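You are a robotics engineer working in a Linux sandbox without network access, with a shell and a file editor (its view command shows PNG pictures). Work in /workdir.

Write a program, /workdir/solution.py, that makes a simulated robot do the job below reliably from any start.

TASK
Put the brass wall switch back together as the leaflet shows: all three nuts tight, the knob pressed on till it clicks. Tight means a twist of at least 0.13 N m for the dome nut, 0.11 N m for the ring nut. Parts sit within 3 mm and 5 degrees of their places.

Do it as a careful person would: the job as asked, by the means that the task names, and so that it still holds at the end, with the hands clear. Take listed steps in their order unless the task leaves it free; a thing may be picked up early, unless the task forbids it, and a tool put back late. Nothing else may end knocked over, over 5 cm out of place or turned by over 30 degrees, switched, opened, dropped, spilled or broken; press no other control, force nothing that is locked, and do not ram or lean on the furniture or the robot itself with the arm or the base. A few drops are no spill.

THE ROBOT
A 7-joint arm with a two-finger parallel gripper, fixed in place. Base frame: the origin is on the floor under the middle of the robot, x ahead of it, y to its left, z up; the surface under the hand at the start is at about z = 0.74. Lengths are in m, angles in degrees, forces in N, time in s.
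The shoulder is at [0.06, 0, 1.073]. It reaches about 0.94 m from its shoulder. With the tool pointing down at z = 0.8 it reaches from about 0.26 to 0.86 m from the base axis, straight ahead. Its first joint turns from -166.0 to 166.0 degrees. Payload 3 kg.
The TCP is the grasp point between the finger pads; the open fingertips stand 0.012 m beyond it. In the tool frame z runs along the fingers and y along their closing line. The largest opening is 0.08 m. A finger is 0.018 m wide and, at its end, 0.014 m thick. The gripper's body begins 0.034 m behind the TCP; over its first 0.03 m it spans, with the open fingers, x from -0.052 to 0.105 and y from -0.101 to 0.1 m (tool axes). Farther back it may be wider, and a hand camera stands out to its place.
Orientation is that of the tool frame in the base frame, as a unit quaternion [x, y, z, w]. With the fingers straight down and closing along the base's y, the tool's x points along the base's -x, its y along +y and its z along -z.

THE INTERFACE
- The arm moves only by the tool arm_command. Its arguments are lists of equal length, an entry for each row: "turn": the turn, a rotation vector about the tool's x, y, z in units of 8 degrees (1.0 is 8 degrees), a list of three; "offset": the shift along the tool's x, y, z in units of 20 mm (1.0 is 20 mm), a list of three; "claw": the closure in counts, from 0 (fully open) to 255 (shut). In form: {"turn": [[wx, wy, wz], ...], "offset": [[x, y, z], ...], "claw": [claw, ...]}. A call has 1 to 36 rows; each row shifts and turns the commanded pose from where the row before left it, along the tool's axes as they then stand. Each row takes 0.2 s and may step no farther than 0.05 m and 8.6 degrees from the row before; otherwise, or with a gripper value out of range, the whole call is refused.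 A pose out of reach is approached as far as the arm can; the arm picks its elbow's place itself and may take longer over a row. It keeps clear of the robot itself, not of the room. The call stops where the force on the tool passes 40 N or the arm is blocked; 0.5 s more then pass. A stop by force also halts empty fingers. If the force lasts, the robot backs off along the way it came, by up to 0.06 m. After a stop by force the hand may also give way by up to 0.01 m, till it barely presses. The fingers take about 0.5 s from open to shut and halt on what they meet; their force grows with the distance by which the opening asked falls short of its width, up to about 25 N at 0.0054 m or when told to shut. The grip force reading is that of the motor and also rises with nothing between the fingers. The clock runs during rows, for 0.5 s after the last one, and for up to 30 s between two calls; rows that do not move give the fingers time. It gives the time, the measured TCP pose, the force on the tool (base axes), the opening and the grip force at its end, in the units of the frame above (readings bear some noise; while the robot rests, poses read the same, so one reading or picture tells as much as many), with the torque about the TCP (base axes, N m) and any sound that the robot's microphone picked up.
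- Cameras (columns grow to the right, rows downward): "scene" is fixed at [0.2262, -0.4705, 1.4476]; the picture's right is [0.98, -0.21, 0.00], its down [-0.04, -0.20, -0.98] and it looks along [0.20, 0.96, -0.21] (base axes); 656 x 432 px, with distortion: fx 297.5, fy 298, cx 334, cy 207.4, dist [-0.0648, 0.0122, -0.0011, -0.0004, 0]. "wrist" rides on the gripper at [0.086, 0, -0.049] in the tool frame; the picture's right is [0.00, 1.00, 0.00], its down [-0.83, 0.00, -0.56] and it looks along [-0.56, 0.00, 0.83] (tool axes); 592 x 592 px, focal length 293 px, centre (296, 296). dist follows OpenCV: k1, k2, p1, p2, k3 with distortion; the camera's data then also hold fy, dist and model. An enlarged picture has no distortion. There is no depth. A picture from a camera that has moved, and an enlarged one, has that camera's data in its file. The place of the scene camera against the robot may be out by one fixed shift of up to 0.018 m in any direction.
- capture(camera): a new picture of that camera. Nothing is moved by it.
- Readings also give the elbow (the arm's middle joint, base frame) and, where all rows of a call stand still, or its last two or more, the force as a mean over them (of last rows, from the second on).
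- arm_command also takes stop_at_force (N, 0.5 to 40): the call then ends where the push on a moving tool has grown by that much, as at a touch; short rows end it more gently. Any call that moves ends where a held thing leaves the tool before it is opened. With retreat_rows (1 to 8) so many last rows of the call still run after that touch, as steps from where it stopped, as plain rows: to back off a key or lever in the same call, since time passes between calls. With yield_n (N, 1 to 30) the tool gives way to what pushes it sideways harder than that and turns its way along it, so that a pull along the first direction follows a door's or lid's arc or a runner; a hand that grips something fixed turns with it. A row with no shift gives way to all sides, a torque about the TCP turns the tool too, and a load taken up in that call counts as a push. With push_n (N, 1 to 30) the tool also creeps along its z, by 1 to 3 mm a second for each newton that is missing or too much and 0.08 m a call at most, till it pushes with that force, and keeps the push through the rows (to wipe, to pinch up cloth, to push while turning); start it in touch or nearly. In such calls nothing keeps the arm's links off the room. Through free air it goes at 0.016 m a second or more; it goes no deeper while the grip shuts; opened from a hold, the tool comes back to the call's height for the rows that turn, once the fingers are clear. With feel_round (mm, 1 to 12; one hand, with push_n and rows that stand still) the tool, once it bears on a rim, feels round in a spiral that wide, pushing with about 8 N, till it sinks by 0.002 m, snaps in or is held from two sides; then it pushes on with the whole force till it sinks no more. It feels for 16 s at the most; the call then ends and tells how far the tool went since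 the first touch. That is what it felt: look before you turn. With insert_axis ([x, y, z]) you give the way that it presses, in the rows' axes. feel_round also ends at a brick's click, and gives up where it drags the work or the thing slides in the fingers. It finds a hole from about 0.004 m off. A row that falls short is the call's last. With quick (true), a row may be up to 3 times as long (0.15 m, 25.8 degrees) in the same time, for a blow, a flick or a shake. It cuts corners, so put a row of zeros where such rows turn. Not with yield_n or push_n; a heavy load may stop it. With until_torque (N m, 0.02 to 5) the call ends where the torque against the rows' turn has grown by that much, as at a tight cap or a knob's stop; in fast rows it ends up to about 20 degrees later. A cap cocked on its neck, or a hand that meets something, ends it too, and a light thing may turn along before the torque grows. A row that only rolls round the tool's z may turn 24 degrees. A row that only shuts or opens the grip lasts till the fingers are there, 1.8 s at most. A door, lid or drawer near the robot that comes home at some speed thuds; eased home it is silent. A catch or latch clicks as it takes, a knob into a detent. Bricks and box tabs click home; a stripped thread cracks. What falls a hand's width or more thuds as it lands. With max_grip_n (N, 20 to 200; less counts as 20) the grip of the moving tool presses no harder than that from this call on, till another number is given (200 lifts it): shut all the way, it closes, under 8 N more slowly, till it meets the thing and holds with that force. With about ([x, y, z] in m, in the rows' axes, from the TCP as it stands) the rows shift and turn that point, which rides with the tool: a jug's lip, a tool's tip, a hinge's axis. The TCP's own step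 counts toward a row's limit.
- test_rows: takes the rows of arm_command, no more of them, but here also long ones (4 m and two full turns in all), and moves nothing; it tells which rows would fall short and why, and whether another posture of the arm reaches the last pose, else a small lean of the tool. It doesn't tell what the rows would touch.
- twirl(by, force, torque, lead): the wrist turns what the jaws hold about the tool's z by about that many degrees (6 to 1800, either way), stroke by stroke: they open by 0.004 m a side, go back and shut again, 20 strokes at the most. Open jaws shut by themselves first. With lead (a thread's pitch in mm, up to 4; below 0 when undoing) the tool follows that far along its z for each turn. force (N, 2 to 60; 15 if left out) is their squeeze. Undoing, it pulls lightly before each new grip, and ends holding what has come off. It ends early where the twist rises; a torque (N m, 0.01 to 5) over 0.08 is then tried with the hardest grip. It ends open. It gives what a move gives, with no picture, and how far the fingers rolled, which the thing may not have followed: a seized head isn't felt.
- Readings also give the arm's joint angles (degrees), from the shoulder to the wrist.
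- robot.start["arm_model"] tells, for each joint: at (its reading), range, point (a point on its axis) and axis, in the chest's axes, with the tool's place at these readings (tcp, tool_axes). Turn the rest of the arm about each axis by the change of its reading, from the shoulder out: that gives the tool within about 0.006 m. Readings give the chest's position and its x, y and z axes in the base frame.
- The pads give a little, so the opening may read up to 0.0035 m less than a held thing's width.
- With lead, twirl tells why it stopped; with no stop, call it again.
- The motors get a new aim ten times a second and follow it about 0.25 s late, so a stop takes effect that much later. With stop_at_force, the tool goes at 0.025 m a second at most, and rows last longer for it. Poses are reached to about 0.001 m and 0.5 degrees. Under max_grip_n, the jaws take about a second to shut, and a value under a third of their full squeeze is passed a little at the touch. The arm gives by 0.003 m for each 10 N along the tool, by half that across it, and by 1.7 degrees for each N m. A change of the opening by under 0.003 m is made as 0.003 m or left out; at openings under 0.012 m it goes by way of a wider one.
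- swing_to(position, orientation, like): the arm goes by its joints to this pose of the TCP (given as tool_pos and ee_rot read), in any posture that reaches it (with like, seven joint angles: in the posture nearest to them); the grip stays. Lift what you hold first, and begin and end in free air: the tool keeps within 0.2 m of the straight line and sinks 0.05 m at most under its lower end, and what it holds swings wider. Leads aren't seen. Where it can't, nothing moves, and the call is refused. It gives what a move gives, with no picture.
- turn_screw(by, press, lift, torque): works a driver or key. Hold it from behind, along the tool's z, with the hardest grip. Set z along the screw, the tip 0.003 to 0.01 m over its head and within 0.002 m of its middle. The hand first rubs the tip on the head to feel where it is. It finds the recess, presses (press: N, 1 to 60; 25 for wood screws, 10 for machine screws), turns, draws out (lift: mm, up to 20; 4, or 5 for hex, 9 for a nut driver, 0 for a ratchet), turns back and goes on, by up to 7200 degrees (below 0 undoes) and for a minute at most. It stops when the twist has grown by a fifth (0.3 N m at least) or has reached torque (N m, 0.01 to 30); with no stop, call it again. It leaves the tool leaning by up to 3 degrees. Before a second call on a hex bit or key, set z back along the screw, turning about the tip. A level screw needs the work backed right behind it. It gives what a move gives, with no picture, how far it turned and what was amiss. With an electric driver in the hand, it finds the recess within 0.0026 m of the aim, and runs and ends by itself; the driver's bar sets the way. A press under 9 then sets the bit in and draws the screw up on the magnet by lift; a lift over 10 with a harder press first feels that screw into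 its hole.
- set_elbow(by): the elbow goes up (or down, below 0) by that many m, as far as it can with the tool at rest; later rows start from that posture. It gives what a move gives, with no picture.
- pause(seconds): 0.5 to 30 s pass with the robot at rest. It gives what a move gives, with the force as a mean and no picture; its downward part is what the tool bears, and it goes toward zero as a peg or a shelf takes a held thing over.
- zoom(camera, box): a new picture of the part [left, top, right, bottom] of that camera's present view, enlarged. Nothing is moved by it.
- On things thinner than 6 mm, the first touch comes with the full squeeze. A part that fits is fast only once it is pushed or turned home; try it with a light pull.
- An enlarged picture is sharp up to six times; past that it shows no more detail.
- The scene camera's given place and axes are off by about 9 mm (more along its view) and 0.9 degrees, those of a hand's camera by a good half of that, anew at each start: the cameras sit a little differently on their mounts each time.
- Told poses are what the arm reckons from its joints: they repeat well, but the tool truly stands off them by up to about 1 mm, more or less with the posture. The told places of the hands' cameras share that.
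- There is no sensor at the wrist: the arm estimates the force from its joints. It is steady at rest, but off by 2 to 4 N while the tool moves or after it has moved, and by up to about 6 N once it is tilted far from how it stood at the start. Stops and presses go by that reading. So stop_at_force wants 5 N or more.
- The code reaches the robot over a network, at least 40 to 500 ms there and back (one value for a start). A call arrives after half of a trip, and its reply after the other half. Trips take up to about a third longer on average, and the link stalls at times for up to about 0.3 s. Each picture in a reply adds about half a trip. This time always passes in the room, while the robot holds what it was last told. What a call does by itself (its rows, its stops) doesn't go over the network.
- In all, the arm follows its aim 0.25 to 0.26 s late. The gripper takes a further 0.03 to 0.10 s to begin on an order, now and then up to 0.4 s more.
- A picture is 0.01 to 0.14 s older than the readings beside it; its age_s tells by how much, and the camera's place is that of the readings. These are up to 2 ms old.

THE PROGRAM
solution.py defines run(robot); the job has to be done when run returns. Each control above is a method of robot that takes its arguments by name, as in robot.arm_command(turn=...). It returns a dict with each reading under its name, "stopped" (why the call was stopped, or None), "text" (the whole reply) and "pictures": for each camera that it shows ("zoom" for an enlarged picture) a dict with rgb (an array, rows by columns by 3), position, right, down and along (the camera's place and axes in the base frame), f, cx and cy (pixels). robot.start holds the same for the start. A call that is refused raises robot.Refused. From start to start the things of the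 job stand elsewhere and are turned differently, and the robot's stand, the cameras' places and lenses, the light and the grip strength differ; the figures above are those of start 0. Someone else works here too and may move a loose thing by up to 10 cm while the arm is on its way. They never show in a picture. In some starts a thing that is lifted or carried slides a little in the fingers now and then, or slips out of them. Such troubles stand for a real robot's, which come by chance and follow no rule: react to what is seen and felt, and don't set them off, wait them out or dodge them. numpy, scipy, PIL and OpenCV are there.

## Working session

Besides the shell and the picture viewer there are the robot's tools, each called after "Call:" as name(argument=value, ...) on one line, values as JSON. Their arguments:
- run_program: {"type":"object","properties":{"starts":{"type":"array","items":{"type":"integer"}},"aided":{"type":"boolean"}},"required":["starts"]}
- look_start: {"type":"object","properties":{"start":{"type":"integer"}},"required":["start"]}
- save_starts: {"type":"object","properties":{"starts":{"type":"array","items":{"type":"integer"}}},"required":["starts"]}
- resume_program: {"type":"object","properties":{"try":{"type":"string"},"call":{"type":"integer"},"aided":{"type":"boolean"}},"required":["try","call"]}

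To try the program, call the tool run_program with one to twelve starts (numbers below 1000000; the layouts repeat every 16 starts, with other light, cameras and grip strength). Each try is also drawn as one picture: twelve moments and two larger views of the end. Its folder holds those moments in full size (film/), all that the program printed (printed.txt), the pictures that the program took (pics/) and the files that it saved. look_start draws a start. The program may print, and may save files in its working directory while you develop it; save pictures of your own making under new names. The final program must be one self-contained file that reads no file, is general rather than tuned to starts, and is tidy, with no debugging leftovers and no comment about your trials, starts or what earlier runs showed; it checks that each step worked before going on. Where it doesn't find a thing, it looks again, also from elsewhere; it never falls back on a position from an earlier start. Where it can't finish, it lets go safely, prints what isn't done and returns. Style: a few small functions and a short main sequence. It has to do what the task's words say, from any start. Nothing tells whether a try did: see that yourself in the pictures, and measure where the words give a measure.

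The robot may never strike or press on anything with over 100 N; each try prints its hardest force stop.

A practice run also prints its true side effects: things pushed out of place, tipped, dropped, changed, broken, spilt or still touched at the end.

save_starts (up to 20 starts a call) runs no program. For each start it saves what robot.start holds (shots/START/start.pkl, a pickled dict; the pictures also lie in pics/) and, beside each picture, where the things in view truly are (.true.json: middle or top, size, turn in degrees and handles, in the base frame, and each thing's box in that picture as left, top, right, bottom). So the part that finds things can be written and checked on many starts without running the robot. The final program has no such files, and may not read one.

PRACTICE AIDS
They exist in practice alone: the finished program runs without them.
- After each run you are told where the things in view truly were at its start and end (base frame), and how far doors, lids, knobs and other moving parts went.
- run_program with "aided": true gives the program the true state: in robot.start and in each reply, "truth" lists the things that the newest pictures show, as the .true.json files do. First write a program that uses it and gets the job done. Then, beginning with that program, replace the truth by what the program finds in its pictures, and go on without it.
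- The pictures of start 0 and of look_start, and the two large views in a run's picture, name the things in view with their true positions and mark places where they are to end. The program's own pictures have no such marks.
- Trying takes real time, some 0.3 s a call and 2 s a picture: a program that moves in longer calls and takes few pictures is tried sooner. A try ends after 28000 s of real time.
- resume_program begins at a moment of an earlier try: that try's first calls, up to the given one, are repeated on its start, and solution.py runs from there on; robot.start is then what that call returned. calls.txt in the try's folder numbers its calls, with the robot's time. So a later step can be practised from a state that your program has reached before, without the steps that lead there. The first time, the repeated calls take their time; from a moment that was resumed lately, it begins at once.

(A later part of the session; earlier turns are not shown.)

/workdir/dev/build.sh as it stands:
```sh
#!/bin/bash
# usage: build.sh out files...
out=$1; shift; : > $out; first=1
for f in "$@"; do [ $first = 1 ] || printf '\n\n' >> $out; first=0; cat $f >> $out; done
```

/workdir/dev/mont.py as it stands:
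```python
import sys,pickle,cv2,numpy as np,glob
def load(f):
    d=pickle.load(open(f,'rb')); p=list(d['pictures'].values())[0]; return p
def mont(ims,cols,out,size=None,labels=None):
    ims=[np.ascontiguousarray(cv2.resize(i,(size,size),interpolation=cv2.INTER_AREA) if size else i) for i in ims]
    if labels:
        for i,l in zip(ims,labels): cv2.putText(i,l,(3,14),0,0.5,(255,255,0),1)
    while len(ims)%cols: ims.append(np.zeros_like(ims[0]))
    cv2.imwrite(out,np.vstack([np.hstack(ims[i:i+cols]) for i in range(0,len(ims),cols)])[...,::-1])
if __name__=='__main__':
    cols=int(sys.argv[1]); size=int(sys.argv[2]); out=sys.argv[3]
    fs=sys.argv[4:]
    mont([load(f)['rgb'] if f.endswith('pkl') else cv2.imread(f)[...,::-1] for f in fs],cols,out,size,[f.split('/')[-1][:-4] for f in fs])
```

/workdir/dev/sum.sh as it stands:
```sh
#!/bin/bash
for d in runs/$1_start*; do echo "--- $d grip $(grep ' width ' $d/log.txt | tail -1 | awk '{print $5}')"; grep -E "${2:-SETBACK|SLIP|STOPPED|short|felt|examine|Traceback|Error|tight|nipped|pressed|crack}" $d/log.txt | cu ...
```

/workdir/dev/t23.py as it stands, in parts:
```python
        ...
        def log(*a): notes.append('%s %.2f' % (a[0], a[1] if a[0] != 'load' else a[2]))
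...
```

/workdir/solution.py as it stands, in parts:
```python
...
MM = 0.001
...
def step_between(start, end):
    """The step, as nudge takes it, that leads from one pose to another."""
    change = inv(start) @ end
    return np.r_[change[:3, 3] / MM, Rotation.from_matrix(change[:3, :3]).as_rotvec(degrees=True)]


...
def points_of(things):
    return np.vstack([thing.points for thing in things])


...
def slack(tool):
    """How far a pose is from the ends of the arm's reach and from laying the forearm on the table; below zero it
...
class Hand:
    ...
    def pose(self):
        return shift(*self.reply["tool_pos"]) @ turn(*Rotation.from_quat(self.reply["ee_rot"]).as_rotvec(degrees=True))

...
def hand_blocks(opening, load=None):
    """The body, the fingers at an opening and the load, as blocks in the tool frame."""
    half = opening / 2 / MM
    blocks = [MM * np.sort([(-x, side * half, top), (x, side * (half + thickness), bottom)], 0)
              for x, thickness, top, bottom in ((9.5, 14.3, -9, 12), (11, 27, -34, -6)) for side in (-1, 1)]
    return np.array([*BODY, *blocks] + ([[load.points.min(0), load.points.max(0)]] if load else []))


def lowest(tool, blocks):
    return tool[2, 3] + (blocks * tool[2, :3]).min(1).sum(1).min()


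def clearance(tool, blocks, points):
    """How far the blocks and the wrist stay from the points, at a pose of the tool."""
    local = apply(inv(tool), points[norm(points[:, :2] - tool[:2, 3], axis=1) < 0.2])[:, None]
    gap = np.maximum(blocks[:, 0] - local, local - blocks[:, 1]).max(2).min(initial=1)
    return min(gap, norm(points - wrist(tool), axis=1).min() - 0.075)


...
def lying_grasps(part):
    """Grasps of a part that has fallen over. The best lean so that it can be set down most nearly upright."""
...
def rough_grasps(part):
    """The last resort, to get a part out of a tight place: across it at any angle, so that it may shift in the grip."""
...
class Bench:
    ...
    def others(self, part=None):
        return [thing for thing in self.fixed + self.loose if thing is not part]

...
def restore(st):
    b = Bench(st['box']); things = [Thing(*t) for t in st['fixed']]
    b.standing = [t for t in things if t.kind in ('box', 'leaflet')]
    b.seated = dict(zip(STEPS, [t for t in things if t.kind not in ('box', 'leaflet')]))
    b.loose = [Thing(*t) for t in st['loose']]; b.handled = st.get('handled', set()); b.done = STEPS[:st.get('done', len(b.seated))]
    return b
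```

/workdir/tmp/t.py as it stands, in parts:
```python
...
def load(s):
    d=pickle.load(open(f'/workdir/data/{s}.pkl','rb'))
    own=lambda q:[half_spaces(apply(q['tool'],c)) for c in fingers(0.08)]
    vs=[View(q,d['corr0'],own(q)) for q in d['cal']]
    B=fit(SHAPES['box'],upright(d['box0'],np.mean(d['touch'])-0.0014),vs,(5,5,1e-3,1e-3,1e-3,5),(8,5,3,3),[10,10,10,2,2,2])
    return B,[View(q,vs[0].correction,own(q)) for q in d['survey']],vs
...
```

```bash
cd /workdir && dev/sum.sh 042 'SETBACK|SLIP|STOPPED|short|EXTRA|slid|askew' 200 | grep -v "no dimmer was found" | grep -v "no way to grasp"; cat dev/helper.py
```

```text
--- runs/042_start56 grip 37.3
2 1 EXTRA {'taken': ''}
70 186 EXTRA {'heard': 'thud'}
70 186 STOPPED stopped in row 17: the held thing left the tool; the commanded pose is now the measured one [0.8, 3.7, -2.2]
70 186 SLIP at [-281.1 -165.9  140.4]
70 186 SETBACK a part slipped out of the fingers
132 337 slid 0.74 [ 0.4  0.  -2.3  0.  -0.8 -0. ]
153 379 slid 0.75 [ 0.  -0.2  0.   0.1  0.1 -0. ]
175 420 slid 0.79 [ 0.2 -0.3 -5.   0.1 -0.6 -0. ]
217 504 slid 0.52 [ 0.2 -0.2 -3.1 -0.   0.7 -0.3]
217 504 askew 0.93 [ 2.9  0.5 -1.5 -0.1  0.2  0. ]
238 549 slid 0.76 [-0.5 -0.8 -0.   0.4  0.   0. ]
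308 765 slid 0.61 [-0.7  0.3 -0.  -0.  -0.1 -0. ]
367 940 slid 0.65 [ 0.   0.4 -1.6 -0.  -0.   0. ]
433 1122 EXTRA {'heard': 'snap'}
434 1125 short [-0.1 -0.3 13.7  0.1 -0.2 -0.1] None
--- runs/042_start57 grip 27.1
2 1 EXTRA {'taken': ''}
49 146 SETBACK the fingers closed on 11 mm instead of the grid
77 239 slid 0.49 [-0.7  0.  -0.6  0.1  0.1 -0. ]
77 239 askew 0.51 [ 5.1 -0.  -4.4  0.4 11.9  0.1]
115 332 slid 0.7 [ 0.3  0.1  0.2 -0.1 -0.9  0.1]
135 380 STOPPED stopped in row 9: the held thing left the tool; the commanded pose is now the measured one [-3.5, 1.9, 0.4]
135 380 SLIP at [-50.8 -73.6 109.8]
135 380 SETBACK a part slipped out of the fingers
171 496 slid 0.66 [-0.1 -0.1 -0.2  0.   0.8 -0. ]
200 584 short [ 0.2  4.1  3.6 -0.7 -0.1 -0.5] None
258 727 slid 0.65 [ 0.6 -0.1  0.1 -0.  -1.  -0. ]
333 1003 slid 0.46 [-0.5 -0.2 -0.2 -0.2 -0.1  0. ]
333 1003 askew 0.79 [-0.7  2.2 -1.5  3.7 -0.2  0. ]
390 1196 slid 0.84 [-0.3 -0.  -1.2  0.  -0.   0. ]
406 1236 slid 0.62 [-0.   0.1 -0.  -0.  -0.   0. ]
497 1512 EXTRA {'heard': 'snap'}
498 1515 short [-0.1  0.1 10.8 -0.3 -0.1 -0.1] None
--- runs/042_start58 grip 30.7
2 1 EXTRA {'taken': ''}
49 136 STOPPED stopped in row 1: the force on the tool passed its limit at 40 N (the readings are from after the stop); the commanded pose is now the measured one [-1.2, 1.2, 1.9]
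49 136 SETBACK the fingers closed on 67 mm instead of the grid
97 262 slid 0.74 [-1.   0.  -0.2  0.   0.6 -0. ]
119 308 slid 0.64 [-0.1  0.1 -0.3 -0.   0.2 -0. ]
136 348 SETBACK the fingers closed on 0 mm instead of the dimmer
170 451 slid 0.73 [ 0.2  0.1 -0.   0.2  0.5  0.1]
192 497 slid 0.78 [-0.1  0.3 -0.1 -0.  -0.1 -0.1]
231 588 slid 0.93 [ 1.2  0.  -0.1 -0.  -0.2 -0. ]
254 633 slid 0.74 [-0.2 -1.1 -0.2  0.1 -0.1  0. ]
271 672 slid 0.73 [-0.3 -0.1 -0.   0.7 -0.  -0. ]
341 898 slid 0.68 [-0.3 -0.1 -0.1  0.1 -0.  -0. ]
400 1084 slid 0.7 [ 0.1  0.3 -1.1 -0.   0.1 -0. ]
474 1306 EXTRA {'heard': 'snap'}
475 1309 short [ 0.  -0.7 15.   0.2  0.2 -0.1] None
--- runs/042_start59 grip 42.9
2 1 EXTRA {'taken': ''}
54 129 slid 0.63 [ 0.  -0.3  0.   0.   0.1  0. ]
68 162 STOPPED stopped in row 6: the held thing left the tool; the commanded pose is now the measured one [0.3, -0.8, -3.1]
68 162 SLIP at [-20.6  81.1 109. ]
68 162 SETBACK a part slipped out of the fingers
--- runs/042_start60 grip 45.1
2 1 EXTRA {'taken': ''}
55 144 slid 0.7 [-0.   0.2 -0.2  0.3 -0.   0. ]
92 221 slid 0.67 [ 0.7  0.  -2.2  0.1 -0.2 -0. ]
114 269 slid 0.61 [ 0.3  0.3 -5.5 -0.2 -1.2  0. ]
137 311 slid 0.79 [-0.2 -0.3 -0.2 -0.3  0.   0.1]
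153 343 slid 0.76 [ 0.3  0.1 -0.3  0.  -0.2 -0.1]
174 382 slid 0.75 [-0.4 -0.1 -0.2 -0.   0.2  0.1]
195 429 slid 0.94 [-0.2  0.3 -2.2 -0.  -0.  -0.1]
217 471 slid 0.59 [-0.4  0.6 -0.1 -0.  -0.1 -0. ]
294 721 slid 0.7 [-0.6  0.4 -0.  -0.1 -0.1  0. ]
351 889 STOPPED stopped in row 4: the held thing left the tool; the commanded pose is now the measured one [1.1, -0.5, 1.0]
351 889 SLIP at [-145.   -73.4   64.8]
351 889 SETBACK a part slipped out of the fingers
385 965 slid 0.63 [-0.6 -0.2  0.   0.  -0.1  0. ]
451 1169 STOPPED stopped in row 1: the force on the tool passed its limit at 40 N (the readings are from after the stop); the commanded pose is now the measured one [1.4, -1.7, -0.5]
467 1202 EXTRA {'heard': 'snap'}
468 1205 short [ 0.7  0.2  9.9 -0.  -0.1 -0.1] None
--- runs/042_start61 grip 30.6
2 1 EXTRA {'taken': ''}
73 168 STOPPED stopped in row 8: the held thing left the tool; the commanded pose is now the measured one [1.0, -1.0, -0.1]
73 168 SLIP at [ 114.4 -119.5  108.1]
73 168 SETBACK a part slipped out of the fingers
113 295 slid 0.71 [-1.   0.4 -1.5  0.   0.1 -0.1]
130 332 slid 0.71 [ 1.   0.1 -3.7  0.  -0.2 -0. ]
152 374 slid 0.7 [ 0.3  0.3 -0.1 -0.2  0.  -0. ]
169 406 slid 0.6 [ 0.6  0.1 -0.1 -0.  -0.4  0. ]
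188 440 STOPPED stopped in row 5: the held thing left the tool; the commanded pose is now the measured one [1.8, -0.3, -1.4]
188 440 SLIP at [-250.2 -153.   100.7]
188 440 SETBACK a part slipped out of the fingers
189 441 EXTRA {'heard': 'thud, thud'}
189 441 SLIP at [-250.1 -153.   101.2]
--- runs/042_start62 grip 34.6
2 1 EXTRA {'taken': ''}
73 184 STOPPED stopped in row 5: the held thing left the tool; the commanded pose is now the measured one [-1.1, 0.1, 0.2]
73 184 SLIP at [-111.   -54.7  109.2]
73 184 SETBACK a part slipped out of the fingers
114 323 slid 0.67 [ 0.  -0.1 -0.3 -0.1  0.3  0. ]
134 367 STOPPED stopped in row 19: the held thing left the tool; the commanded pose is now the measured one [-1.4, 0.5, 0.0]
134 367 SLIP at [-158.7  -89.2  100.2]
134 367 SETBACK a part slipped out of the fingers
169 472 slid 0.71 [ 1.   0.4 -0.2 -0.1 -0.8 -0. ]
187 513 slid 0.76 [-0.   0.3 -0.2 -0.   0.1 -0.1]
203 555 STOPPED stopped in row 3: the held thing left the tool; the commanded pose is now the measured one [-1.6, 0.1, -0.3]
203 555 SLIP at [-160.   -89.9   77.1]
203 555 SETBACK a part slipped out of the fingers
243 689 slid 0.63 [ 0.2  0.9  0.2  0.1  0.1 -0.6]
244 693 EXTRA {'out of reach, approached as far as the arm can': 'row 12 (row 12: the arm is stretched; short by 0.003 m and 6.0 degrees)'}
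244 693 STOPPED stopped in row 12: the force on the tool passed its limit at 85 N (the readings are from after the stop); the commanded pose is now the measured one [-13.9, -4.7, 1.4]
254 712 SETBACK the rocker isn't where it was put
309 898 slid 0.72 [ 0.3  0.2  0.5 -0.1 -0.3 -0.2]
332 967 slid 0.76 [-0.1  0.2 -4.4 -0.1  0.6 -0. ]
353 1011 slid 0.73 [-0.6 -0.2 -0.1  0.1  0.1 -0. ]
374 1056 slid 0.75 [ 0.5  0.1  0.3  0.  -0.8 -0.1]
407 1128 SETBACK the ring isn't where it was seen
443 1214 slid 0.77 [ 0.1 -0.   0.1  0.1 -0.4 -0. ]
513 1434 slid 0.75 [-0.2  1.3 -0.2 -0.4 -0.  -0. ]
574 1624 slid 0.53 [-0.1 -0.  -0.1  0.   0.   0. ]
574 1624 askew 0.73 [ 0.7  0.  -0.8  0.1  1.3 -0. ]
648 1840 EXTRA {'heard': 'snap'}
649 1842 short [ 0.2 -0.9 15.6 -0.4 -0.3 -0. ] None
--- runs/042_start63 grip 33.5
2 1 EXTRA {'taken': ''}
74 183 slid 0.65 [ 0.4 -0.2  0.3  0.1  1.   0. ]
97 233 slid 0.76 [ 0.1  0.2 -0.9 -0.1 -0.  -0.1]
114 274 slid 0.68 [ 0.4 -0.1 -0.2  0.1  0.5  0. ]
136 323 slid 0.8 [ 0.3 -1.4 -0.4 -0.2  0.2  0.1]
152 357 slid 0.74 [ 0.7 -0.3 -0.   0.2  0.2 -0. ]
215 493 slid 0.77 [-0.9  0.1 -0.1  0.  -0.3 -0. ]
290 746 slid 0.66 [-0.8 -0.8 -0.  -0.   0.1 -0. ]
349 923 slid 0.64 [ 0.7 -0.9 -0.  -0.  -0.   0. ]
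445 1188 EXTRA {'heard': 'snap'}
446 1191 short [ 0.3 -0.1 12.8  0.1 -0.3 -0.1] None
--- runs/042_start64 grip 30.7
2 1 EXTRA {'taken': ''}
75 170 slid 0.69 [ 0.6  0.5  0.  -0.1 -0.  -0.1]
96 207 slid 0.66 [ 0.5  0.5  0.  -0.1  0.1 -0.1]
134 279 slid 0.74 [ 0.3  0.3 -0.  -0.1 -0.3 -0. ]
199 404 slid 0.74 [ 0.6  0.  -0.2  0.   0.3  0. ]
216 443 slid 0.73 [-0.4  0.6 -0.2  0.3 -0.   0. ]
282 645 SETBACK the fingers closed on 0 mm instead of the dome
323 740 slid 0.55 [ 0.3  0.4 -0.1 -0.   0.2  0. ]
323 740 askew 0.49 [-4.5  0.4  1.3 -0.  14.4 -0. ]
384 898 slid 0.79 [ 0.3  0.3  0.2 -0.   0.2  0. ]
400 932 slid 0.56 [ 0.3  0.1 -0.2 -0.   0.3 -0. ]
473 1131 EXTRA {'heard': 'snap'}
474 1134 short [-0.   0.4 11.7 -0.  -0.1 -0.1] None
--- runs/042_start65 grip 36.9
2 1 EXTRA {'taken': ''}
72 158 STOPPED stopped in row 4: the held thing left the tool; the commanded pose is now the measured one [-2.4, 2.3, -0.9]
72 158 SLIP at [-285.2   91.3   98.9]
72 158 SETBACK a part slipped out of the fingers
113 282 slid 0.71 [-0.  -0.4 -0.2  0.  -0.6 -0.2]
135 323 slid 0.7 [-0.1  0.  -0.2 -0.2  0.  -0. ]
151 353 slid 0.74 [ 0.3 -0.   0.3 -0.  -0.8  0. ]
172 389 slid 0.76 [ 0.  -0.   0.1  0.1 -0.4 -0.1]
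254 544 slid 0.76 [ 0.4 -0.1 -0.3  0.1  0.1  0. ]
324 749 slid 0.76 [ 0.9  0.1 -0.1 -0.   0.1  0. ]
380 894 slid 0.66 [-0.  -1.  -0.4 -0.3  0.1 -0. ]
396 929 slid 0.67 [ 0.3  0.2 -1.2 -0.  -0.1  0. ]
486 1134 EXTRA {'heard': 'snap'}
487 1137 short [-0.1 -0.8 12.  -0.2  0.1  0.2] None
--- runs/042_start66 grip 33.8
2 1 EXTRA {'taken': ''}
54 129 slid 0.65 [ 0.1 -0.4 -0.   0.1  0.   0. ]
109 245 slid 0.62 [ 0.6 -0.3 -0.1  0.2 -0.6  0. ]
130 283 slid 0.69 [ 0.6 -0.1 -0.2  0.1 -0.4  0. ]
151 322 slid 0.72 [ 0.5 -0.5 -0.1  0.1  0.3  0.1]
215 448 slid 0.76 [-0.3 -0.8  0.   0.5 -0.   0. ]
286 658 slid 0.69 [-0.1  0.  -0.1  0.   0.1 -0. ]
345 831 slid 0.67 [ 0.3 -0.  -1.1 -0.   0.  -0. ]
420 1034 EXTRA {'heard': 'snap'}
421 1037 short [ 0.2  0.2 10.4 -0.3 -0.   0.2] None
--- runs/042_start67 grip 34.8
2 1 EXTRA {'taken': ''}
55 140 slid 0.76 [-0.3  0.4 -0.  -0.1 -0.1  0. ]
69 173 STOPPED stopped in row 5: the held thing left the tool; the commanded pose is now the measured one [-0.2, 0.1, 0.0]
69 173 SLIP at [-204.1   33.5   85.2]
69 173 short [-0.1  0.5  4.8 -0.3  0.  -0.2] stopped in row 5: the held thing left the tool; the commanded pose is now the measured one
69 173 SETBACK the arm didn't get where it was sent
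100 265 SETBACK the hand met something on its way to the grid
155 402 STOPPED stopped in row 8: the held thing left the tool; the commanded pose is now the measured one [0.2, -0.3, -0.4]
155 402 SLIP at [-242.8  -31.9  107.7]
155 402 SETBACK a part slipped out of the fingers
202 546 slid 0.69 [-0.2  0.3 -0.  -0.8  0.   0. ]
219 584 slid 0.7 [-0.7 -0.4 -0.2  0.1  0.6 -0. ]
241 623 slid 0.69 [-0.2  0.2 -0.2  0.3  0.1  0. ]
258 656 slid 0.7 [ 0.5  0.3  0.  -0.1 -0.2  0. ]
278 694 STOPPED stopped in row 4: the held thing left the tool; the commanded pose is now the measured one [0.2, -0.4, 0.2]
278 694 SLIP at [-131.8 -181.1   93.8]
278 694 SETBACK a part slipped out of the fingers
322 823 slid 0.83 [-1.3 -0.4 -1.2  0.2  0.  -0. ]
338 862 slid 0.71 [ 0.1  0.2 -0.1  0.   0.4 -0.1]
359 901 slid 0.74 [-0.   0.4  0.1 -0.1 -0.3 -0.1]
381 944 slid 0.36 [ 0.   0.5 -6.5  1.2  0.1 -0. ]
381 944 askew 0.37 [ 0.2  2.4 -6.8  2.2  0.1 -0.1]
419 1022 slid 0.65 [ 0.2  0.  -2.1  0.  -0.4 -0. ]
494 1269 slid 0.59 [ 0.1  0.4 -0.  -0.   0.  -0. ]
561 1455 STOPPED stopped in row 5: the held thing left the tool; the commanded pose is now the measured one [-1.7, -0.8, 0.9]
561 1455 SLIP at [ -26.4 -174.3   83.3]
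561 1455 SETBACK a part slipped out of the fingers
594 1526 slid 0.59 [-0.2 -0.3 -1.1  0.   0.  -0. ]
617 1585 slid 0.6 [ 1.8  0.  -0.   0.   0.1  0. ]
708 1828 EXTRA {'heard': 'snap'}
709 1831 short [-0.  -0.1 15.5 -0.3 -0.2  0.1] None
import pickle, time, traceback
np.set_printoptions(precision=1, suppress=True, linewidth=200, legacy='1.25')
DEVSTATE = dict(calls=0, last={}, t0=time.time(), n=0)
NAMES = dict(grid='switch grid', rocker='rocker switch', dimmer='dimmer module', lamp='pilot lamp', plate='brass cover plate', dome='dome nut', ring='ring nut', knob='dimmer knob')
KNOWN = {'stopped', 'text', 'clock', 'tool_pos', 'ee_rot', 'wrist_force', 'mean force', 'torque', 'grip_width', 'gripper_force', 'joint angles', 'elbow', "joints allow a turn about the tool's z of", 'chest position', 'chest axes', 'truth', 'pictures', 'arm_model'}


def log(*a):
    with open('log.txt', 'a') as f:
        print(DEVSTATE['calls'], '%.0f' % DEVSTATE['last'].get('clock', 0), *[round(float(x), 4) if isinstance(x, float) else x for x in a], file=f)


def draw(view, items, tag):
    im = view.rgb.copy()
    for kind, T in items:
        for u in contour(SHAPES[kind], T, view, 7)[1]: cv2.circle(im, tuple((u * 16).astype(int)), 14, (0, 255, 0), -1, cv2.LINE_AA, 4)
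    cv2.imwrite('%04d_%s_%s.jpg' % (DEVSTATE['calls'], tag, items[0][0]), im[..., ::-1], [1, 88])
    with open('views.pkl', 'ab') as f:
        pickle.dump(dict(call=DEVSTATE['calls'], tag=tag, items=items, correction=view.correction, blockers=view.blockers, last={k: v for k, v in DEVSTATE['last'].items() if k in ('tool_pos', 'ee_rot', 'grip_width', 'truth')}), f)


def stash(name, views, **more):
    packed = [dict(png=cv2.imencode('.png', v.rgb)[1], told=v.told, correction=v.correction, blockers=v.blockers, f=v.focal, centre=v.centre) for v in views]
    pickle.dump(dict(views=packed, truth=DEVSTATE['last'].get('truth'), **more), open('%s_%04d.pkl' % (name, DEVSTATE['calls']), 'wb'))


def truth(kind, pose):
    c = [t for t in DEVSTATE['last'].get('truth', []) if t['name'] == NAMES.get(kind)]
    if not c: return ''
    t = min(c, key=lambda t: norm(np.array(t['centre']) - pose[:3, 3]))
    mid = apply(pose, [0, 0, SHAPES[kind].points[:, 2].max() / 2])
    return 'T%s y%.0f t%s' % ((np.array(t['centre']) - mid) * 1000, t['yaw'], t['tilt'])


def note_truth(bench):
    DEVSTATE['box'] = bench.box
    seen = DEVSTATE.setdefault('odd', set())
    for t in DEVSTATE['last'].get('truth', []):
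        if t['name'] in NAMES.values():
            p = apply(inv(bench.box), np.array(t['centre'])) * 1000
            key = (t['name'], tuple(t['centre']))
            if key not in seen and DEVSTATE.get('slips'): log('AFTER', t['name'], p, 'yaw', t['yaw'], 'tilt', t['tilt'], t['foot_top_z'])
            seen.add(key)
    DEVSTATE['box'] = bench.box


def keep(hand, bench):
    state = dict(correction=hand.correction, mount=hand.mount, aim=hand.aim, asked=hand.asked, box=bench.box, load=hand.load and (hand.load.kind, hand.load.pose),
                 fixed=[(t.kind, t.pose) for t in bench.fixed], loose=[(t.kind, t.pose) for t in bench.loose],
                 handled=bench.handled, done=len(bench.done), f=DEVSTATE['f'])
    pickle.dump(state, open('state_%04d.pkl' % DEVSTATE['calls'], 'wb'))


class Spy:
    def __init__(self, robot):
        self.robot, self.start, self.Refused = robot, robot.start, robot.Refused
        DEVSTATE['last'] = robot.start
        DEVSTATE['f'] = robot.start.get('pictures', {}).get('wrist', {}).get('f')

    def __getattr__(self, name):
        def call(**kw):
            r = getattr(self.robot, name)(**kw)
            DEVSTATE['calls'] += 1; DEVSTATE['last'] = {**DEVSTATE['last'], **r}
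            extra = {k: v for k, v in r.items() if k not in KNOWN and 'times;' not in k and not k.startswith('stopped')}
            [extra.pop(k, 0) for k in ('the tool went since the first touch', 'fingers rolled', 'strokes', 'stops so far')]
            if extra: log('EXTRA', extra)
            if r.get('stopped') and 'changed by as much' not in r['stopped'] and 'torque' not in r['stopped'] and 'sank and bears' not in r['stopped']: log('STOPPED', r['stopped'], r.get('wrist_force'))
            if 'left the tool' in (r.get('stopped') or '') or 'thud' in str(r.get('heard')):
                DEVSTATE['slips'] = 1
                log('SLIP at', apply(inv(DEVSTATE['box']), np.array(r['tool_pos'])) * 1000)
            return r
        return call


real_run = run


def run(robot):
    try:
        real_run(Spy(robot))
    except Exception:
        log(traceback.format_exc()); print(traceback.format_exc()[-600:])


def restore(st):
    b = Bench(st['box']); things = [Thing(*t) for t in st['fixed']]
    b.standing = [t for t in things if t.kind in ('box', 'leaflet')]
    b.seated = dict(zip(STEPS, [t for t in things if t.kind not in ('box', 'leaflet')]))
    b.loose = [Thing(*t) for t in st['loose']]; b.handled = st.get('handled', set()); b.done = STEPS[:st.get('done', len(b.seated))]
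    return b
```

```bash
cd /workdir && cat > dev/slips.py <<'E'
import glob,re,numpy as np
for d in sorted(glob.glob('runs/0[2-4]*_start*')):
    try: L=open(d+'/log.txt').read().splitlines()
    except: continue
    kind=None
    for i,l in enumerate(L):
        m=re.search(r' grasp (\w+) \((.*?)\)',l)
        if m: kind=m.group(1); g=m.group(2)
        if 'SLIP at' in l and 'SLIP at' not in ' '.join(L[max(0,i-3):i]):
            p=np.array(re.search(r'\[(.*)\]',l).group(1).split(),float)
            ex=[]
            for l2 in L[i+1:]:
                if ' grasp ' in l2 or 'SLIP' in l2 and ex: break
                m=re.search(r'examine %s ([\d.-]+) \[(.*?)\] (\d+)'%kind,l2)
                if m and float(m.group(1))>.5: ex.append((np.array(m.group(2).split(),float),m.group(3)))
            best=min(ex,key=lambda e:np.linalg.norm(e[0][:2]-p[:2])) if ex else None
            print(d[5:],kind,g[:14],p.round(),(best[0]-p*[1,1,0]).round() if best else None,best and best[1], best and round(np.linalg.norm(best[0][:2]-p[:2])))
E
python dev/slips.py
```

```text
020_start1 grid 0, 0, 0, 10, 3 [-103.  -57.  130.] None None None
020_start10 dome 0, 30, 0, 8, 1 [168. -21. 130.] None None None
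020_start3 ring 0, 105, -8, 8, [-136.   40.  130.] None None None
020_start5 grid 0, 90, 0, 8.5, [-318.  -89.  131.] None None None
020_start6 grid 0, 0, 0, 10, 2 [  0.  -1. 104.] None None None
026_start16 dome 0, 75, 0, 8, 9 [ -18. -158.  125.] None None None
026_start16 knob 0, 0, 0, 8, 31 [ 190. -123.  126.] None None None
026_start16 grid 0, 0, 0, 10, 3 [-351.  -52.  111.] None None None
026_start16 dome 0, 120, 0, 8,  [-162. -171.  125.] None None None
026_start16 rocker 0, 0, 0, 8, 60 [ -91. -142.  125.] None None None
026_start17 dome 0, 45, 0, 8, 1 [-102. -195.  130.] None None None
026_start17 knob 0, 90, 0, 8, 1 [ 115. -115.  109.] None None None
026_start17 dome 0, 60, -24, 8, [ 85. -45. 125.] None None None
026_start17 grid 0, 0, 0, 10, 3 [-187.  -82.  110.] None None None
026_start17 dimmer 0, 0, 0, 8, 38 [ -24. -175.  125.] None None None
026_start17 ring 0, 165, 0, 8,  [204. -36. 125.] None None None
026_start20 dimmer 0, 0, 0, 8, 60 [ -42. -131.  125.] None None None
026_start20 dome 0, 30, 0, 8, 1 [ 34. -80. 125.] None None None
026_start20 knob 0, 15, -16, 8, [-113.   49.  124.] None None None
026_start20 dome 0, 0, 0, 8, 39 [ 101. -206.  125.] None None None
026_start23 dome 0, 0, 0, 8, 21 [223. -76. 125.] None None None
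026_start23 rocker 0, 0, 0, 8, 23 [ 133. -149.  125.] None None None
026_start23 knob 0, 90, 0, 8, 1 [146. -93. 125.] None None None
026_start23 dimmer 0, 270, 0, 8,  [ 96. -50. 125.] None None None
026_start23 ring 0, 0, 0, 8, 43 [ 193. -184.  125.] None None None
026_start25 plate 0, 0, 0, 10, 4 [ 301. -110.  130.] None None None
026_start25 knob 0, 60, -16, 8, [237.  22. 129.] None None None
026_start25 lamp 0, 0, 0, 8, 4. [-220.  -43.  125.] None None None
026_start25 rocker 0, 0, 0, 8, 22 [ -97. -148.  125.] None None None
026_start25 dome 0, 105, 0, 8,  [-182.  -70.  125.] None None None
026_start28 ring 0, 270, -8, 8, [-260. -106.  110.] None None None
026_start28 lamp 0, 0, 0, 8, 31 [170. -51. 124.] None None None
026_start28 grid 0, 0, 0, 10, 2 [-294.  -52.  110.] None None None
026_start28 knob 0, 0, 0, 8, 34 [ 246. -184.  125.] None None None
026_start28 rocker 0, 0, 0, 8, 45 [ -72. -198.  125.] None None None
026_start28 dome 0, 0, 0, 8, 47 [ 293. -171.  130.] None None None
026_start28 rocker 0, 0, 0, 8, 17 [-169.  -43.  125.] None None None
027_start10 plate 0, 0, 40, 10,  [335.  -1. 160.] [ 2. -2. -1.] 1 3
027_start4 grid 0, 0, 0, 10, 1 [-252.   75.   75.] [-2. -1. -0.] 1 2
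027_start5 rocker 0, 0, 0, 8, 66 [-261.  -48.  100.] [ 22. -90.  36.] 180 93
027_start5 dome 0, 90, -8, 8,  [-134.   83.   79.] [-74.  -5.  -1.] 0 74
027_start9 grid 0, 0, 0, 10, 8 [-29.   6.  99.] [-25. -16.  42.] 1 29
031_start15 dome 0, 90, 0, 8, 1 [-73. -79.  86.] [-57. -45.  -1.] 2 73
031_start27 dimmer 0, 180, 24, 8, [-20.  81. 104.] [-32.  14.  34.] 130 35
033_start27 dimmer 'rough', 225,  [-64. 104.  95.] [-66. -46.  10.] 83 80
034_start34 rocker 0, 0, 0, 8, 12 [-140. -120.   96.] [-0. -0. -0.] 0 1
034_start34 rocker 0, 180, 0, 8,  [-98. -79. 108.] [-22. -22.  -1.] 0 31
034_start34 dimmer 0, 0, 0, 8, 30 [ 22. -72. 132.] None None None
034_start35 rocker 0, 270, 0, 8,  [-103.  -92.   89.] [ 2. -2. -1.] 1 3
034_start35 plate 0, 0, 0, 10, 1 [204. -48.  63.] None None None
034_start35 plate 0, 0, 0, 10, 1 [204. -50.  68.] [ 0.  1. -2.] 0 1
034_start35 dome 0, 0, 0, 8, 27 [ 101. -108.  113.] [ 56. -95.  -2.] 0 110
034_start35 dome 0, 0, 0, 8, 33 [ -11. -167.  114.] [ 26. 167.  63.] 5 169
034_start36 rocker 0, 0, 0, 8, 66 [-251. -101.  131.] [-11.  -8.  10.] 83 13
034_start36 rocker 0, 0, 0, 8, 10 [ 121. -150.  126.] [-21. 137.  52.] 179 139
034_start37 dimmer 0, 90, 0, 8, 7 [-48.  77.  85.] [14. 30. 16.] 78 33
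034_start37 dimmer 'lying', 42, 1 [-140.  -52.  100.] [-34.  58.  10.] 82 68
034_start37 lamp 'lying', 42, - [ -27. -182.   87.] [-10.   9.  10.] 82 14
034_start37 ring 0, 60, -16, 8, [179. -29.  79.] [-10.  29.  -1.] 2 31
034_start37 dome 0, 15, 0, 8, 1 [159. -50.  89.] [ 16. -53.  14.] 165 56
034_start38 dimmer 0, 0, 0, 8, 23 [  -1. -170.  100.] [31. 62. 11.] 83 69
034_start38 dome 0, 0, 0, 8, 22 [ 31. -62. 114.] [-77. -10.   0.] 1 77
034_start39 knob 0, 90, 0, 8, 1 [ 9. 79. 86.] [-4. 12. -1.] 1 12
034_start39 grid 0, 0, 0, 10, 4 [-234. -131.  107.] None None None
034_start39 rocker 0, 0, 0, 8, 13 [-37. -96. 127.] [-2.  9. -0.] 0 9
034_start39 dimmer 0, 0, 0, 8, 5. [  65. -104.   84.] [-16. -13.  10.] 83 21
034_start39 dome 0, 0, 0, 8, 36 [-74.   4. 109.] [27. -1. 56.] 34 27
034_start40 rocker 0, 0, 0, 8, 15 [-136. -105.  130.] [-33.  20.  10.] 82 38
034_start40 rocker 0, 0, 0, 8, 25 [-107.  -72.  132.] [-28. -68.  10.] 83 74
034_start40 lamp 0, 0, 0, 8, 6. [-68.  20. 130.] None None None
034_start41 rocker 0, 0, 0, 8, 25 [-269.  -47.  126.] [-8. -3. -1.] 0 8
034_start41 plate 0, 0, 0, 10, 4 [249. -89. 109.] None None None
034_start41 ring 0, 0, 0, 8, 41 [  11. -107.  108.] [-7.  8. -1.] 2 10
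034_start41 knob 0, 0, 0, 8, 40 [ 62. -13. 110.] [48. 27. 24.] 92 55
034_start42 rocker 0, 0, 0, 8, 25 [-124.  -93.  131.] [-151.  -74.   10.] 83 169
034_start43 dimmer 0, 180, 0, 8,  [  19. -110.  126.] [ 0.  9. -0.] 0 9
034_start43 dome 0, 0, 0, 8, 49 [324. -99.  74.] [ 30. -10.  13.] 178 31
038_start47 rocker 0, 90, -32, 8, [-239.  -93.  110.] [-17. -19.  10.] 84 26
038_start47 dimmer 0, 0, 0, 8, 10 [160. -91. 100.] [ 1. -8. -0.] 0 8
038_start47 knob 0, 270, 40, 8, [   0. -114.   70.] [ -4. -48.  19.] 180 48
038_start51 rocker 0, 0, 0, 8, 56 [-215.  -27.  110.] [-13.  -1.  -0.] 0 13
042_start56 grid 0, 0, -24, 10, [-281. -166.  140.] None None None
042_start57 rocker 0, 0, 0, 8, 14 [-51. -74. 110.] [-8. -8. -0.] 0 12
042_start59 dimmer 0, 180, 24, 8, [-21.  81. 109.] [-48.  16.   9.] 83 50
042_start60 dome 0, 30, 0, 8, 1 [-145.  -73.   65.] [-1.  2. -1.] 1 2
042_start61 rocker 0, 0, 0, 8, 21 [ 114. -120.  108.] [ 101. -102.   10.] 82 144
042_start61 dimmer 0, 0, 0, 8, 66 [-250. -153.  101.] None None None
042_start62 rocker 0, 0, 0, 8, 13 [-111.  -55.  109.] [-13. -13.  -0.] 0 19
042_start62 rocker 0, 90, 0, 8, 1 [-159.  -89.  100.] [43.  1. 10.] 83 44
042_start62 dimmer 0, 0, 0, 8, 31 [-160.  -90.   77.] [-23.   0.  10.] 83 23
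042_start65 rocker 0, 0, 0, 8, 7. [-285.   91.   99.] [-2.  3. -0.] 0 3
042_start67 grid 0, 0, 0, 10, 1 [-204.   34.   85.] None None None
042_start67 rocker 0, 0, 0, 8, 56 [-243.  -32.  108.] [-37. -73.  16.] 77 82
042_start67 dimmer 0, 0, 0, 8, 39 [-132. -181.   94.] [-13. -11.  10.] 83 17
042_start67 dome 0, 0, 0, 8, 46 [ -26. -174.   83.] [-52. -39.   9.] 89 65
```

```bash
cd /workdir && sed -n '/^188 /,/^2[0-9][0-9] .*SETBACK no/p' runs/042_start61/log.txt | head -30 | cut -c1-160; grep -B8 "^188 " runs/042_start61/log.txt | head -12; echo; sed -n '/^203 /,/^254 /p' runs/042_start62/log.txt | cut -c1-200; grep -E "^(24[0-9]|25[0-4])[ :.]" runs/042_start62/calls.txt | cut -c1-250
```

```text
188 440 STOPPED stopped in row 5: the held thing left the tool; the commanded pose is now the measured one [1.8, -0.3, -1.4]
188 440 SLIP at [-250.2 -153.   100.7]
188 440 SETBACK a part slipped out of the fingers
189 441 EXTRA {'heard': 'thud, thud'}
189 441 SLIP at [-250.1 -153.   101.2]
203 466 leaflet [  7.5 136.8   0.9] 0.91
203 466 survey plate 0.84 0.31 
203 466 survey lamp 0.91 0.46 
203 466 survey knob 0.89 0.75 
203 466 survey dome 0.78 0.54 
203 466 survey dome 0.93 0.46 
203 466 survey ring 0.69 0.32 
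210 489 examine dimmer 0.44 [ 32.5 -12.4  63.2] 79 
217 536 examine dimmer 0.37 [-33.9 -54.2  67.4] 86 
224 582 examine dimmer 0.43 [ 39.4 -19.3  67.7] 80 
224 582 ===== dimmer
224 582 SETBACK no dimmer was found
173 416 lower [ 0.6 -0.5  0.1 -0.1  0.1  0. ] [0.5, -1.0, 0.9] True
178 423 inspect rocker 0.86 [   1.     1.    -0.3   -0.5   -0.7 -180. ] 
178 423 ===== dimmer
178 423 grasp dimmer (0, 0, 0, 8, 66.5, 138) 19.0 
181 428 check dimmer 0.82 [-0.9 -0.4 -0.1]
181 428 grasp dimmer (0, 0, 0, 8, 66.5, 138) 19.0 
185 437 down [ 0.  -0.1 -0.6 -0.   0.1 -0.2] 
186 438 width 0.041 30.6
188 440 STOPPED stopped in row 5: the held thing left the tool; the commanded pose is now the measured one [1.8, -0.3, -1.4]
188 440 SLIP at [-250.2 -153.   100.7]
188 440 SETBACK a part slipped out of the fingers

203 555 STOPPED stopped in row 3: the held thing left the tool; the commanded pose is now the measured one [-1.6, 0.1, -0.3]
203 555 SLIP at [-160.   -89.9   77.1]
203 555 SETBACK a part slipped out of the fingers
218 587 leaflet [-22.7 133.9  -2.3] 0.82
218 587 survey plate 0.91 0.34 
218 587 survey lamp 0.85 0.45 
218 587 survey knob 0.94 0.59 
218 587 survey dome 0.86 0.53 
218 587 survey dome 0.85 0.52 
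218 587 survey ring 0.7 0.33 
225 616 examine rocker 0.67 [-115.4  -88.5   10.2] 83 
232 650 examine dimmer 0.69 [-183.   -89.7   10. ] 83 
232 650 grasp rocker ('lying', 38, 0, 90, 7.7, 153) -11.5 
237 680 down [-0.1 -1.2 -0.4 -0.3  0.  -0.2] 
238 682 width 0.0372 35.3
243 689 slid 0.63 [ 0.2  0.9  0.2  0.1  0.1 -0.6]
243 689 load rocker 0.63 [0.4 1.2 0.1 0.2 0.2 0.1] 
243 689 set down rocker [-100.  -110.    78.8] lean 59 tilt 90 gap -0.0
244 693 EXTRA {'out of reach, approached as far as the arm can': 'row 12 (row 12: the arm is stretched; short by 0.003 m and 6.0 degrees)'}
244 693 STOPPED stopped in row 12: the force on the tool passed its limit at 85 N (the readings are from after the stop); the commanded pose is now the measured one [-13.9, -4.7, 1.4]
254 712 examine rocker 0.47 [-126.5 -127.3    4.6] 84 
240 685.6 s arm_command
241 687.7 s arm_command
242 689.1 s arm_command
243 689.4 s zoom
244 692.8 s arm_command
245 693.7 s arm_command
246 694.9 s arm_command
247 697.7 s arm_command
248 698.9 s arm_command
249 702.6 s arm_command
250 702.9 s zoom
251 707.3 s arm_command
252 707.6 s zoom
253 712.0 s arm_command
254 712.3 s zoom
```

```bash
cd /workdir && ls runs/042_start59 | head -40; cat dev/off.py | head -40; cat > dev/t25.py <<'E'
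import pickle,sys
exec(open('/workdir/solution.py').read())
st=pickle.load(open('/workdir/runs/042_start59/state_0104.pkl','rb'))
b=restore(st)
part=[t for t in b.loose if t.kind=='dimmer'][0]
print(step_between(b.box,part.pose), (inv(b.box)@part.pose).round(2), step_between(b.box,b.standing[1].pose), norm(part.pose[:2,3]))
pts=points_of(b.others(part))
res=[]
for g in chain(lying_grasps(part),rough_grasps(part)):
    tool,blocks=part.pose@g.tool,hand_blocks(g.opening)
    res.append((min(slack(tool)/MM,clearance(tool,blocks,pts)/MM,(lowest(tool,blocks)-b.table)/MM),g.note,round(slack(tool)/MM,1),round(clearance(tool,blocks,pts)/MM,1),round((lowest(tool,blocks)-b.table)/MM,1)))
for r in sorted(res,key=lambda r:-r[0])[:15]: print(r)
E
python dev/t25.py
```

```text
0044_check_rocker.jpg
0054_load_rocker.jpg
0061_check_dimmer.jpg
0090_examine_rocker.jpg
0097_examine_rocker.jpg
0104_examine_dimmer.jpg
0127_examine_rocker.jpg
0134_examine_rocker.jpg
0141_examine_dimmer.jpg
0163_examine_rocker.jpg
0170_examine_rocker.jpg
0177_examine_dimmer.jpg
0200_examine_rocker.jpg
0207_examine_rocker.jpg
0214_examine_dimmer.jpg
0236_examine_rocker.jpg
0243_examine_rocker.jpg
0250_examine_dimmer.jpg
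0272_examine_rocker.jpg
0279_examine_rocker.jpg
0286_examine_dimmer.jpg
0308_examine_rocker.jpg
0315_examine_rocker.jpg
0322_examine_dimmer.jpg
0344_examine_rocker.jpg
0351_examine_rocker.jpg
0358_examine_dimmer.jpg
0380_examine_rocker.jpg
0387_examine_rocker.jpg
0394_examine_dimmer.jpg
0416_examine_rocker.jpg
0423_examine_rocker.jpg
0430_examine_dimmer.jpg
0452_examine_rocker.jpg
0459_examine_rocker.jpg
0466_examine_dimmer.jpg
calls.txt
examine_0090.pkl
examine_0097.pkl
examine_0104.pkl
import subprocess, glob, json, pickle, sys, os, time
subprocess.run('cd /workdir && dev/build.sh tmp/lib.py src/[0-9]*', shell=True)
exec(open('/workdir/tmp/lib.py').read())
np.set_printoptions(precision=1, suppress=True, linewidth=200, legacy='1.25')
VERBOSE = [True]
def log(*a):
    if VERBOSE[0]: print(*[round(float(x), 3) if isinstance(x, float) else x for x in a])
def draw(*a): pass
def truth(*a): return ''
def keep(*a): pass
def overlay(view, items):
    im = view.rgb.copy()
    for (kind, T), c in zip(items, [(0, 255, 0), (255, 0, 255), (0, 255, 255)] * 9):
        for u in contour(SHAPES[kind], T, view, 6)[1]: cv2.circle(im, tuple((u * 16).astype(int)), 14, c, -1, cv2.LINE_AA, 4)
    return im
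def stash(*a, **k): pass
def unstash(f):
    d = pickle.load(open(f, 'rb')); vs = []
    for p in d['views']:
        T = p['told']
        vs.append(View(dict(rgb=cv2.imdecode(p['png'], 1), position=T[:3, 3], right=T[:3, 0], down=T[:3, 1], along=T[:3, 2], f=p['f'], cx=p['centre'][0] + .5, cy=p['centre'][1] + .5), p['correction'], p['blockers']))
    d['views'] = vs
    return d
class Run:
    def __init__(s, name):
        s.dir = '/workdir/runs/' + name
        zooms = [int(l.split()[0]) for l in open(s.dir + '/calls.txt') if l.strip().endswith('zoom')]
        s.files = dict(zip(zooms, sorted(glob.glob(s.dir + '/pics/*_zoom.png'), key=lambda f: int(os.path.basename(f).split('_')[0]))))
        s.states = {int(f[-8:-4]): pickle.load(open(f, 'rb')) for f in sorted(glob.glob(s.dir + '/state_*.pkl'))}
        s.recs = []
        if os.path.exists(s.dir + '/views.pkl'):
            f = open(s.dir + '/views.pkl', 'rb')
            while f.peek(1): s.recs.append(pickle.load(f))
    def state(s, call):
        return s.states[max([c for c in s.states if c <= call] or [min(s.states)])]
    def picture(s, call):
        p = json.load(open(s.files[call][:-3] + 'json')); p['rgb'] = cv2.imread(s.files[call])[..., ::-1].copy(); return p
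    def view(s, call, opening=0.08):
        rec = [r for r in s.recs if r['call'] == call]
        if rec: return View(s.picture(call), rec[0]['correction'], rec[0]['blockers'])
[ -68.3   97.3    9.3 -101.9   27.3  115.5] [[-0.1 -0.5 -0.8 -0.1]
 [ 0.1 -0.9  0.5  0.1]
 [-1.  -0.   0.1  0. ]
 [ 0.   0.   0.   1. ]] [ -0.1 143.3   0.   -0.   -0.   -0. ] 0.8975595809791924
(-1.490623917586538, ('rough', 240, 35, 49), -1.3, -1.5, 4.1)
(-2.203417002331572, ('rough', 225, 35, 54), 1.9, -2.2, 4.1)
(-2.281200632940128, ('rough', 225, 32, 54), -2.3, 1.6, 4.1)
(-4.126855124658713, ('rough', 210, 32, 54), -4.1, -2.8, 4.1)
(-4.34123517870625, ('rough', 210, 35, 54), 0.1, -4.3, 4.1)
(-4.341235178706305, ('rough', 210, 44, 54), 9.2, -4.3, 4.0)
(-4.341235178706361, ('rough', 210, 38, 54), 3.8, -4.3, 4.1)
(-4.341235178706361, ('rough', 210, 41, 54), 6.8, -4.3, 4.1)
(-5.436631352954864, ('rough', 240, 38, 49), 2.2, -5.4, 4.1)
(-5.5086096261928175, ('rough', 240, 32, 49), -5.5, 1.0, 4.1)
(-6.117655148641328, ('rough', 225, 38, 54), 5.3, -6.1, 4.1)
(-6.581134611929544, ('rough', 210, 47, 54), 11.0, -6.6, 4.0)
(-7.218953414868667, ('rough', 225, 29, 54), -7.2, 5.2, 4.1)
(-8.36731552203613, ('rough', 240, 41, 49), 4.9, -8.4, 4.1)
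(-8.53147650773578, ('rough', 195, 35, 51), -8.5, -8.2, 4.1)
```

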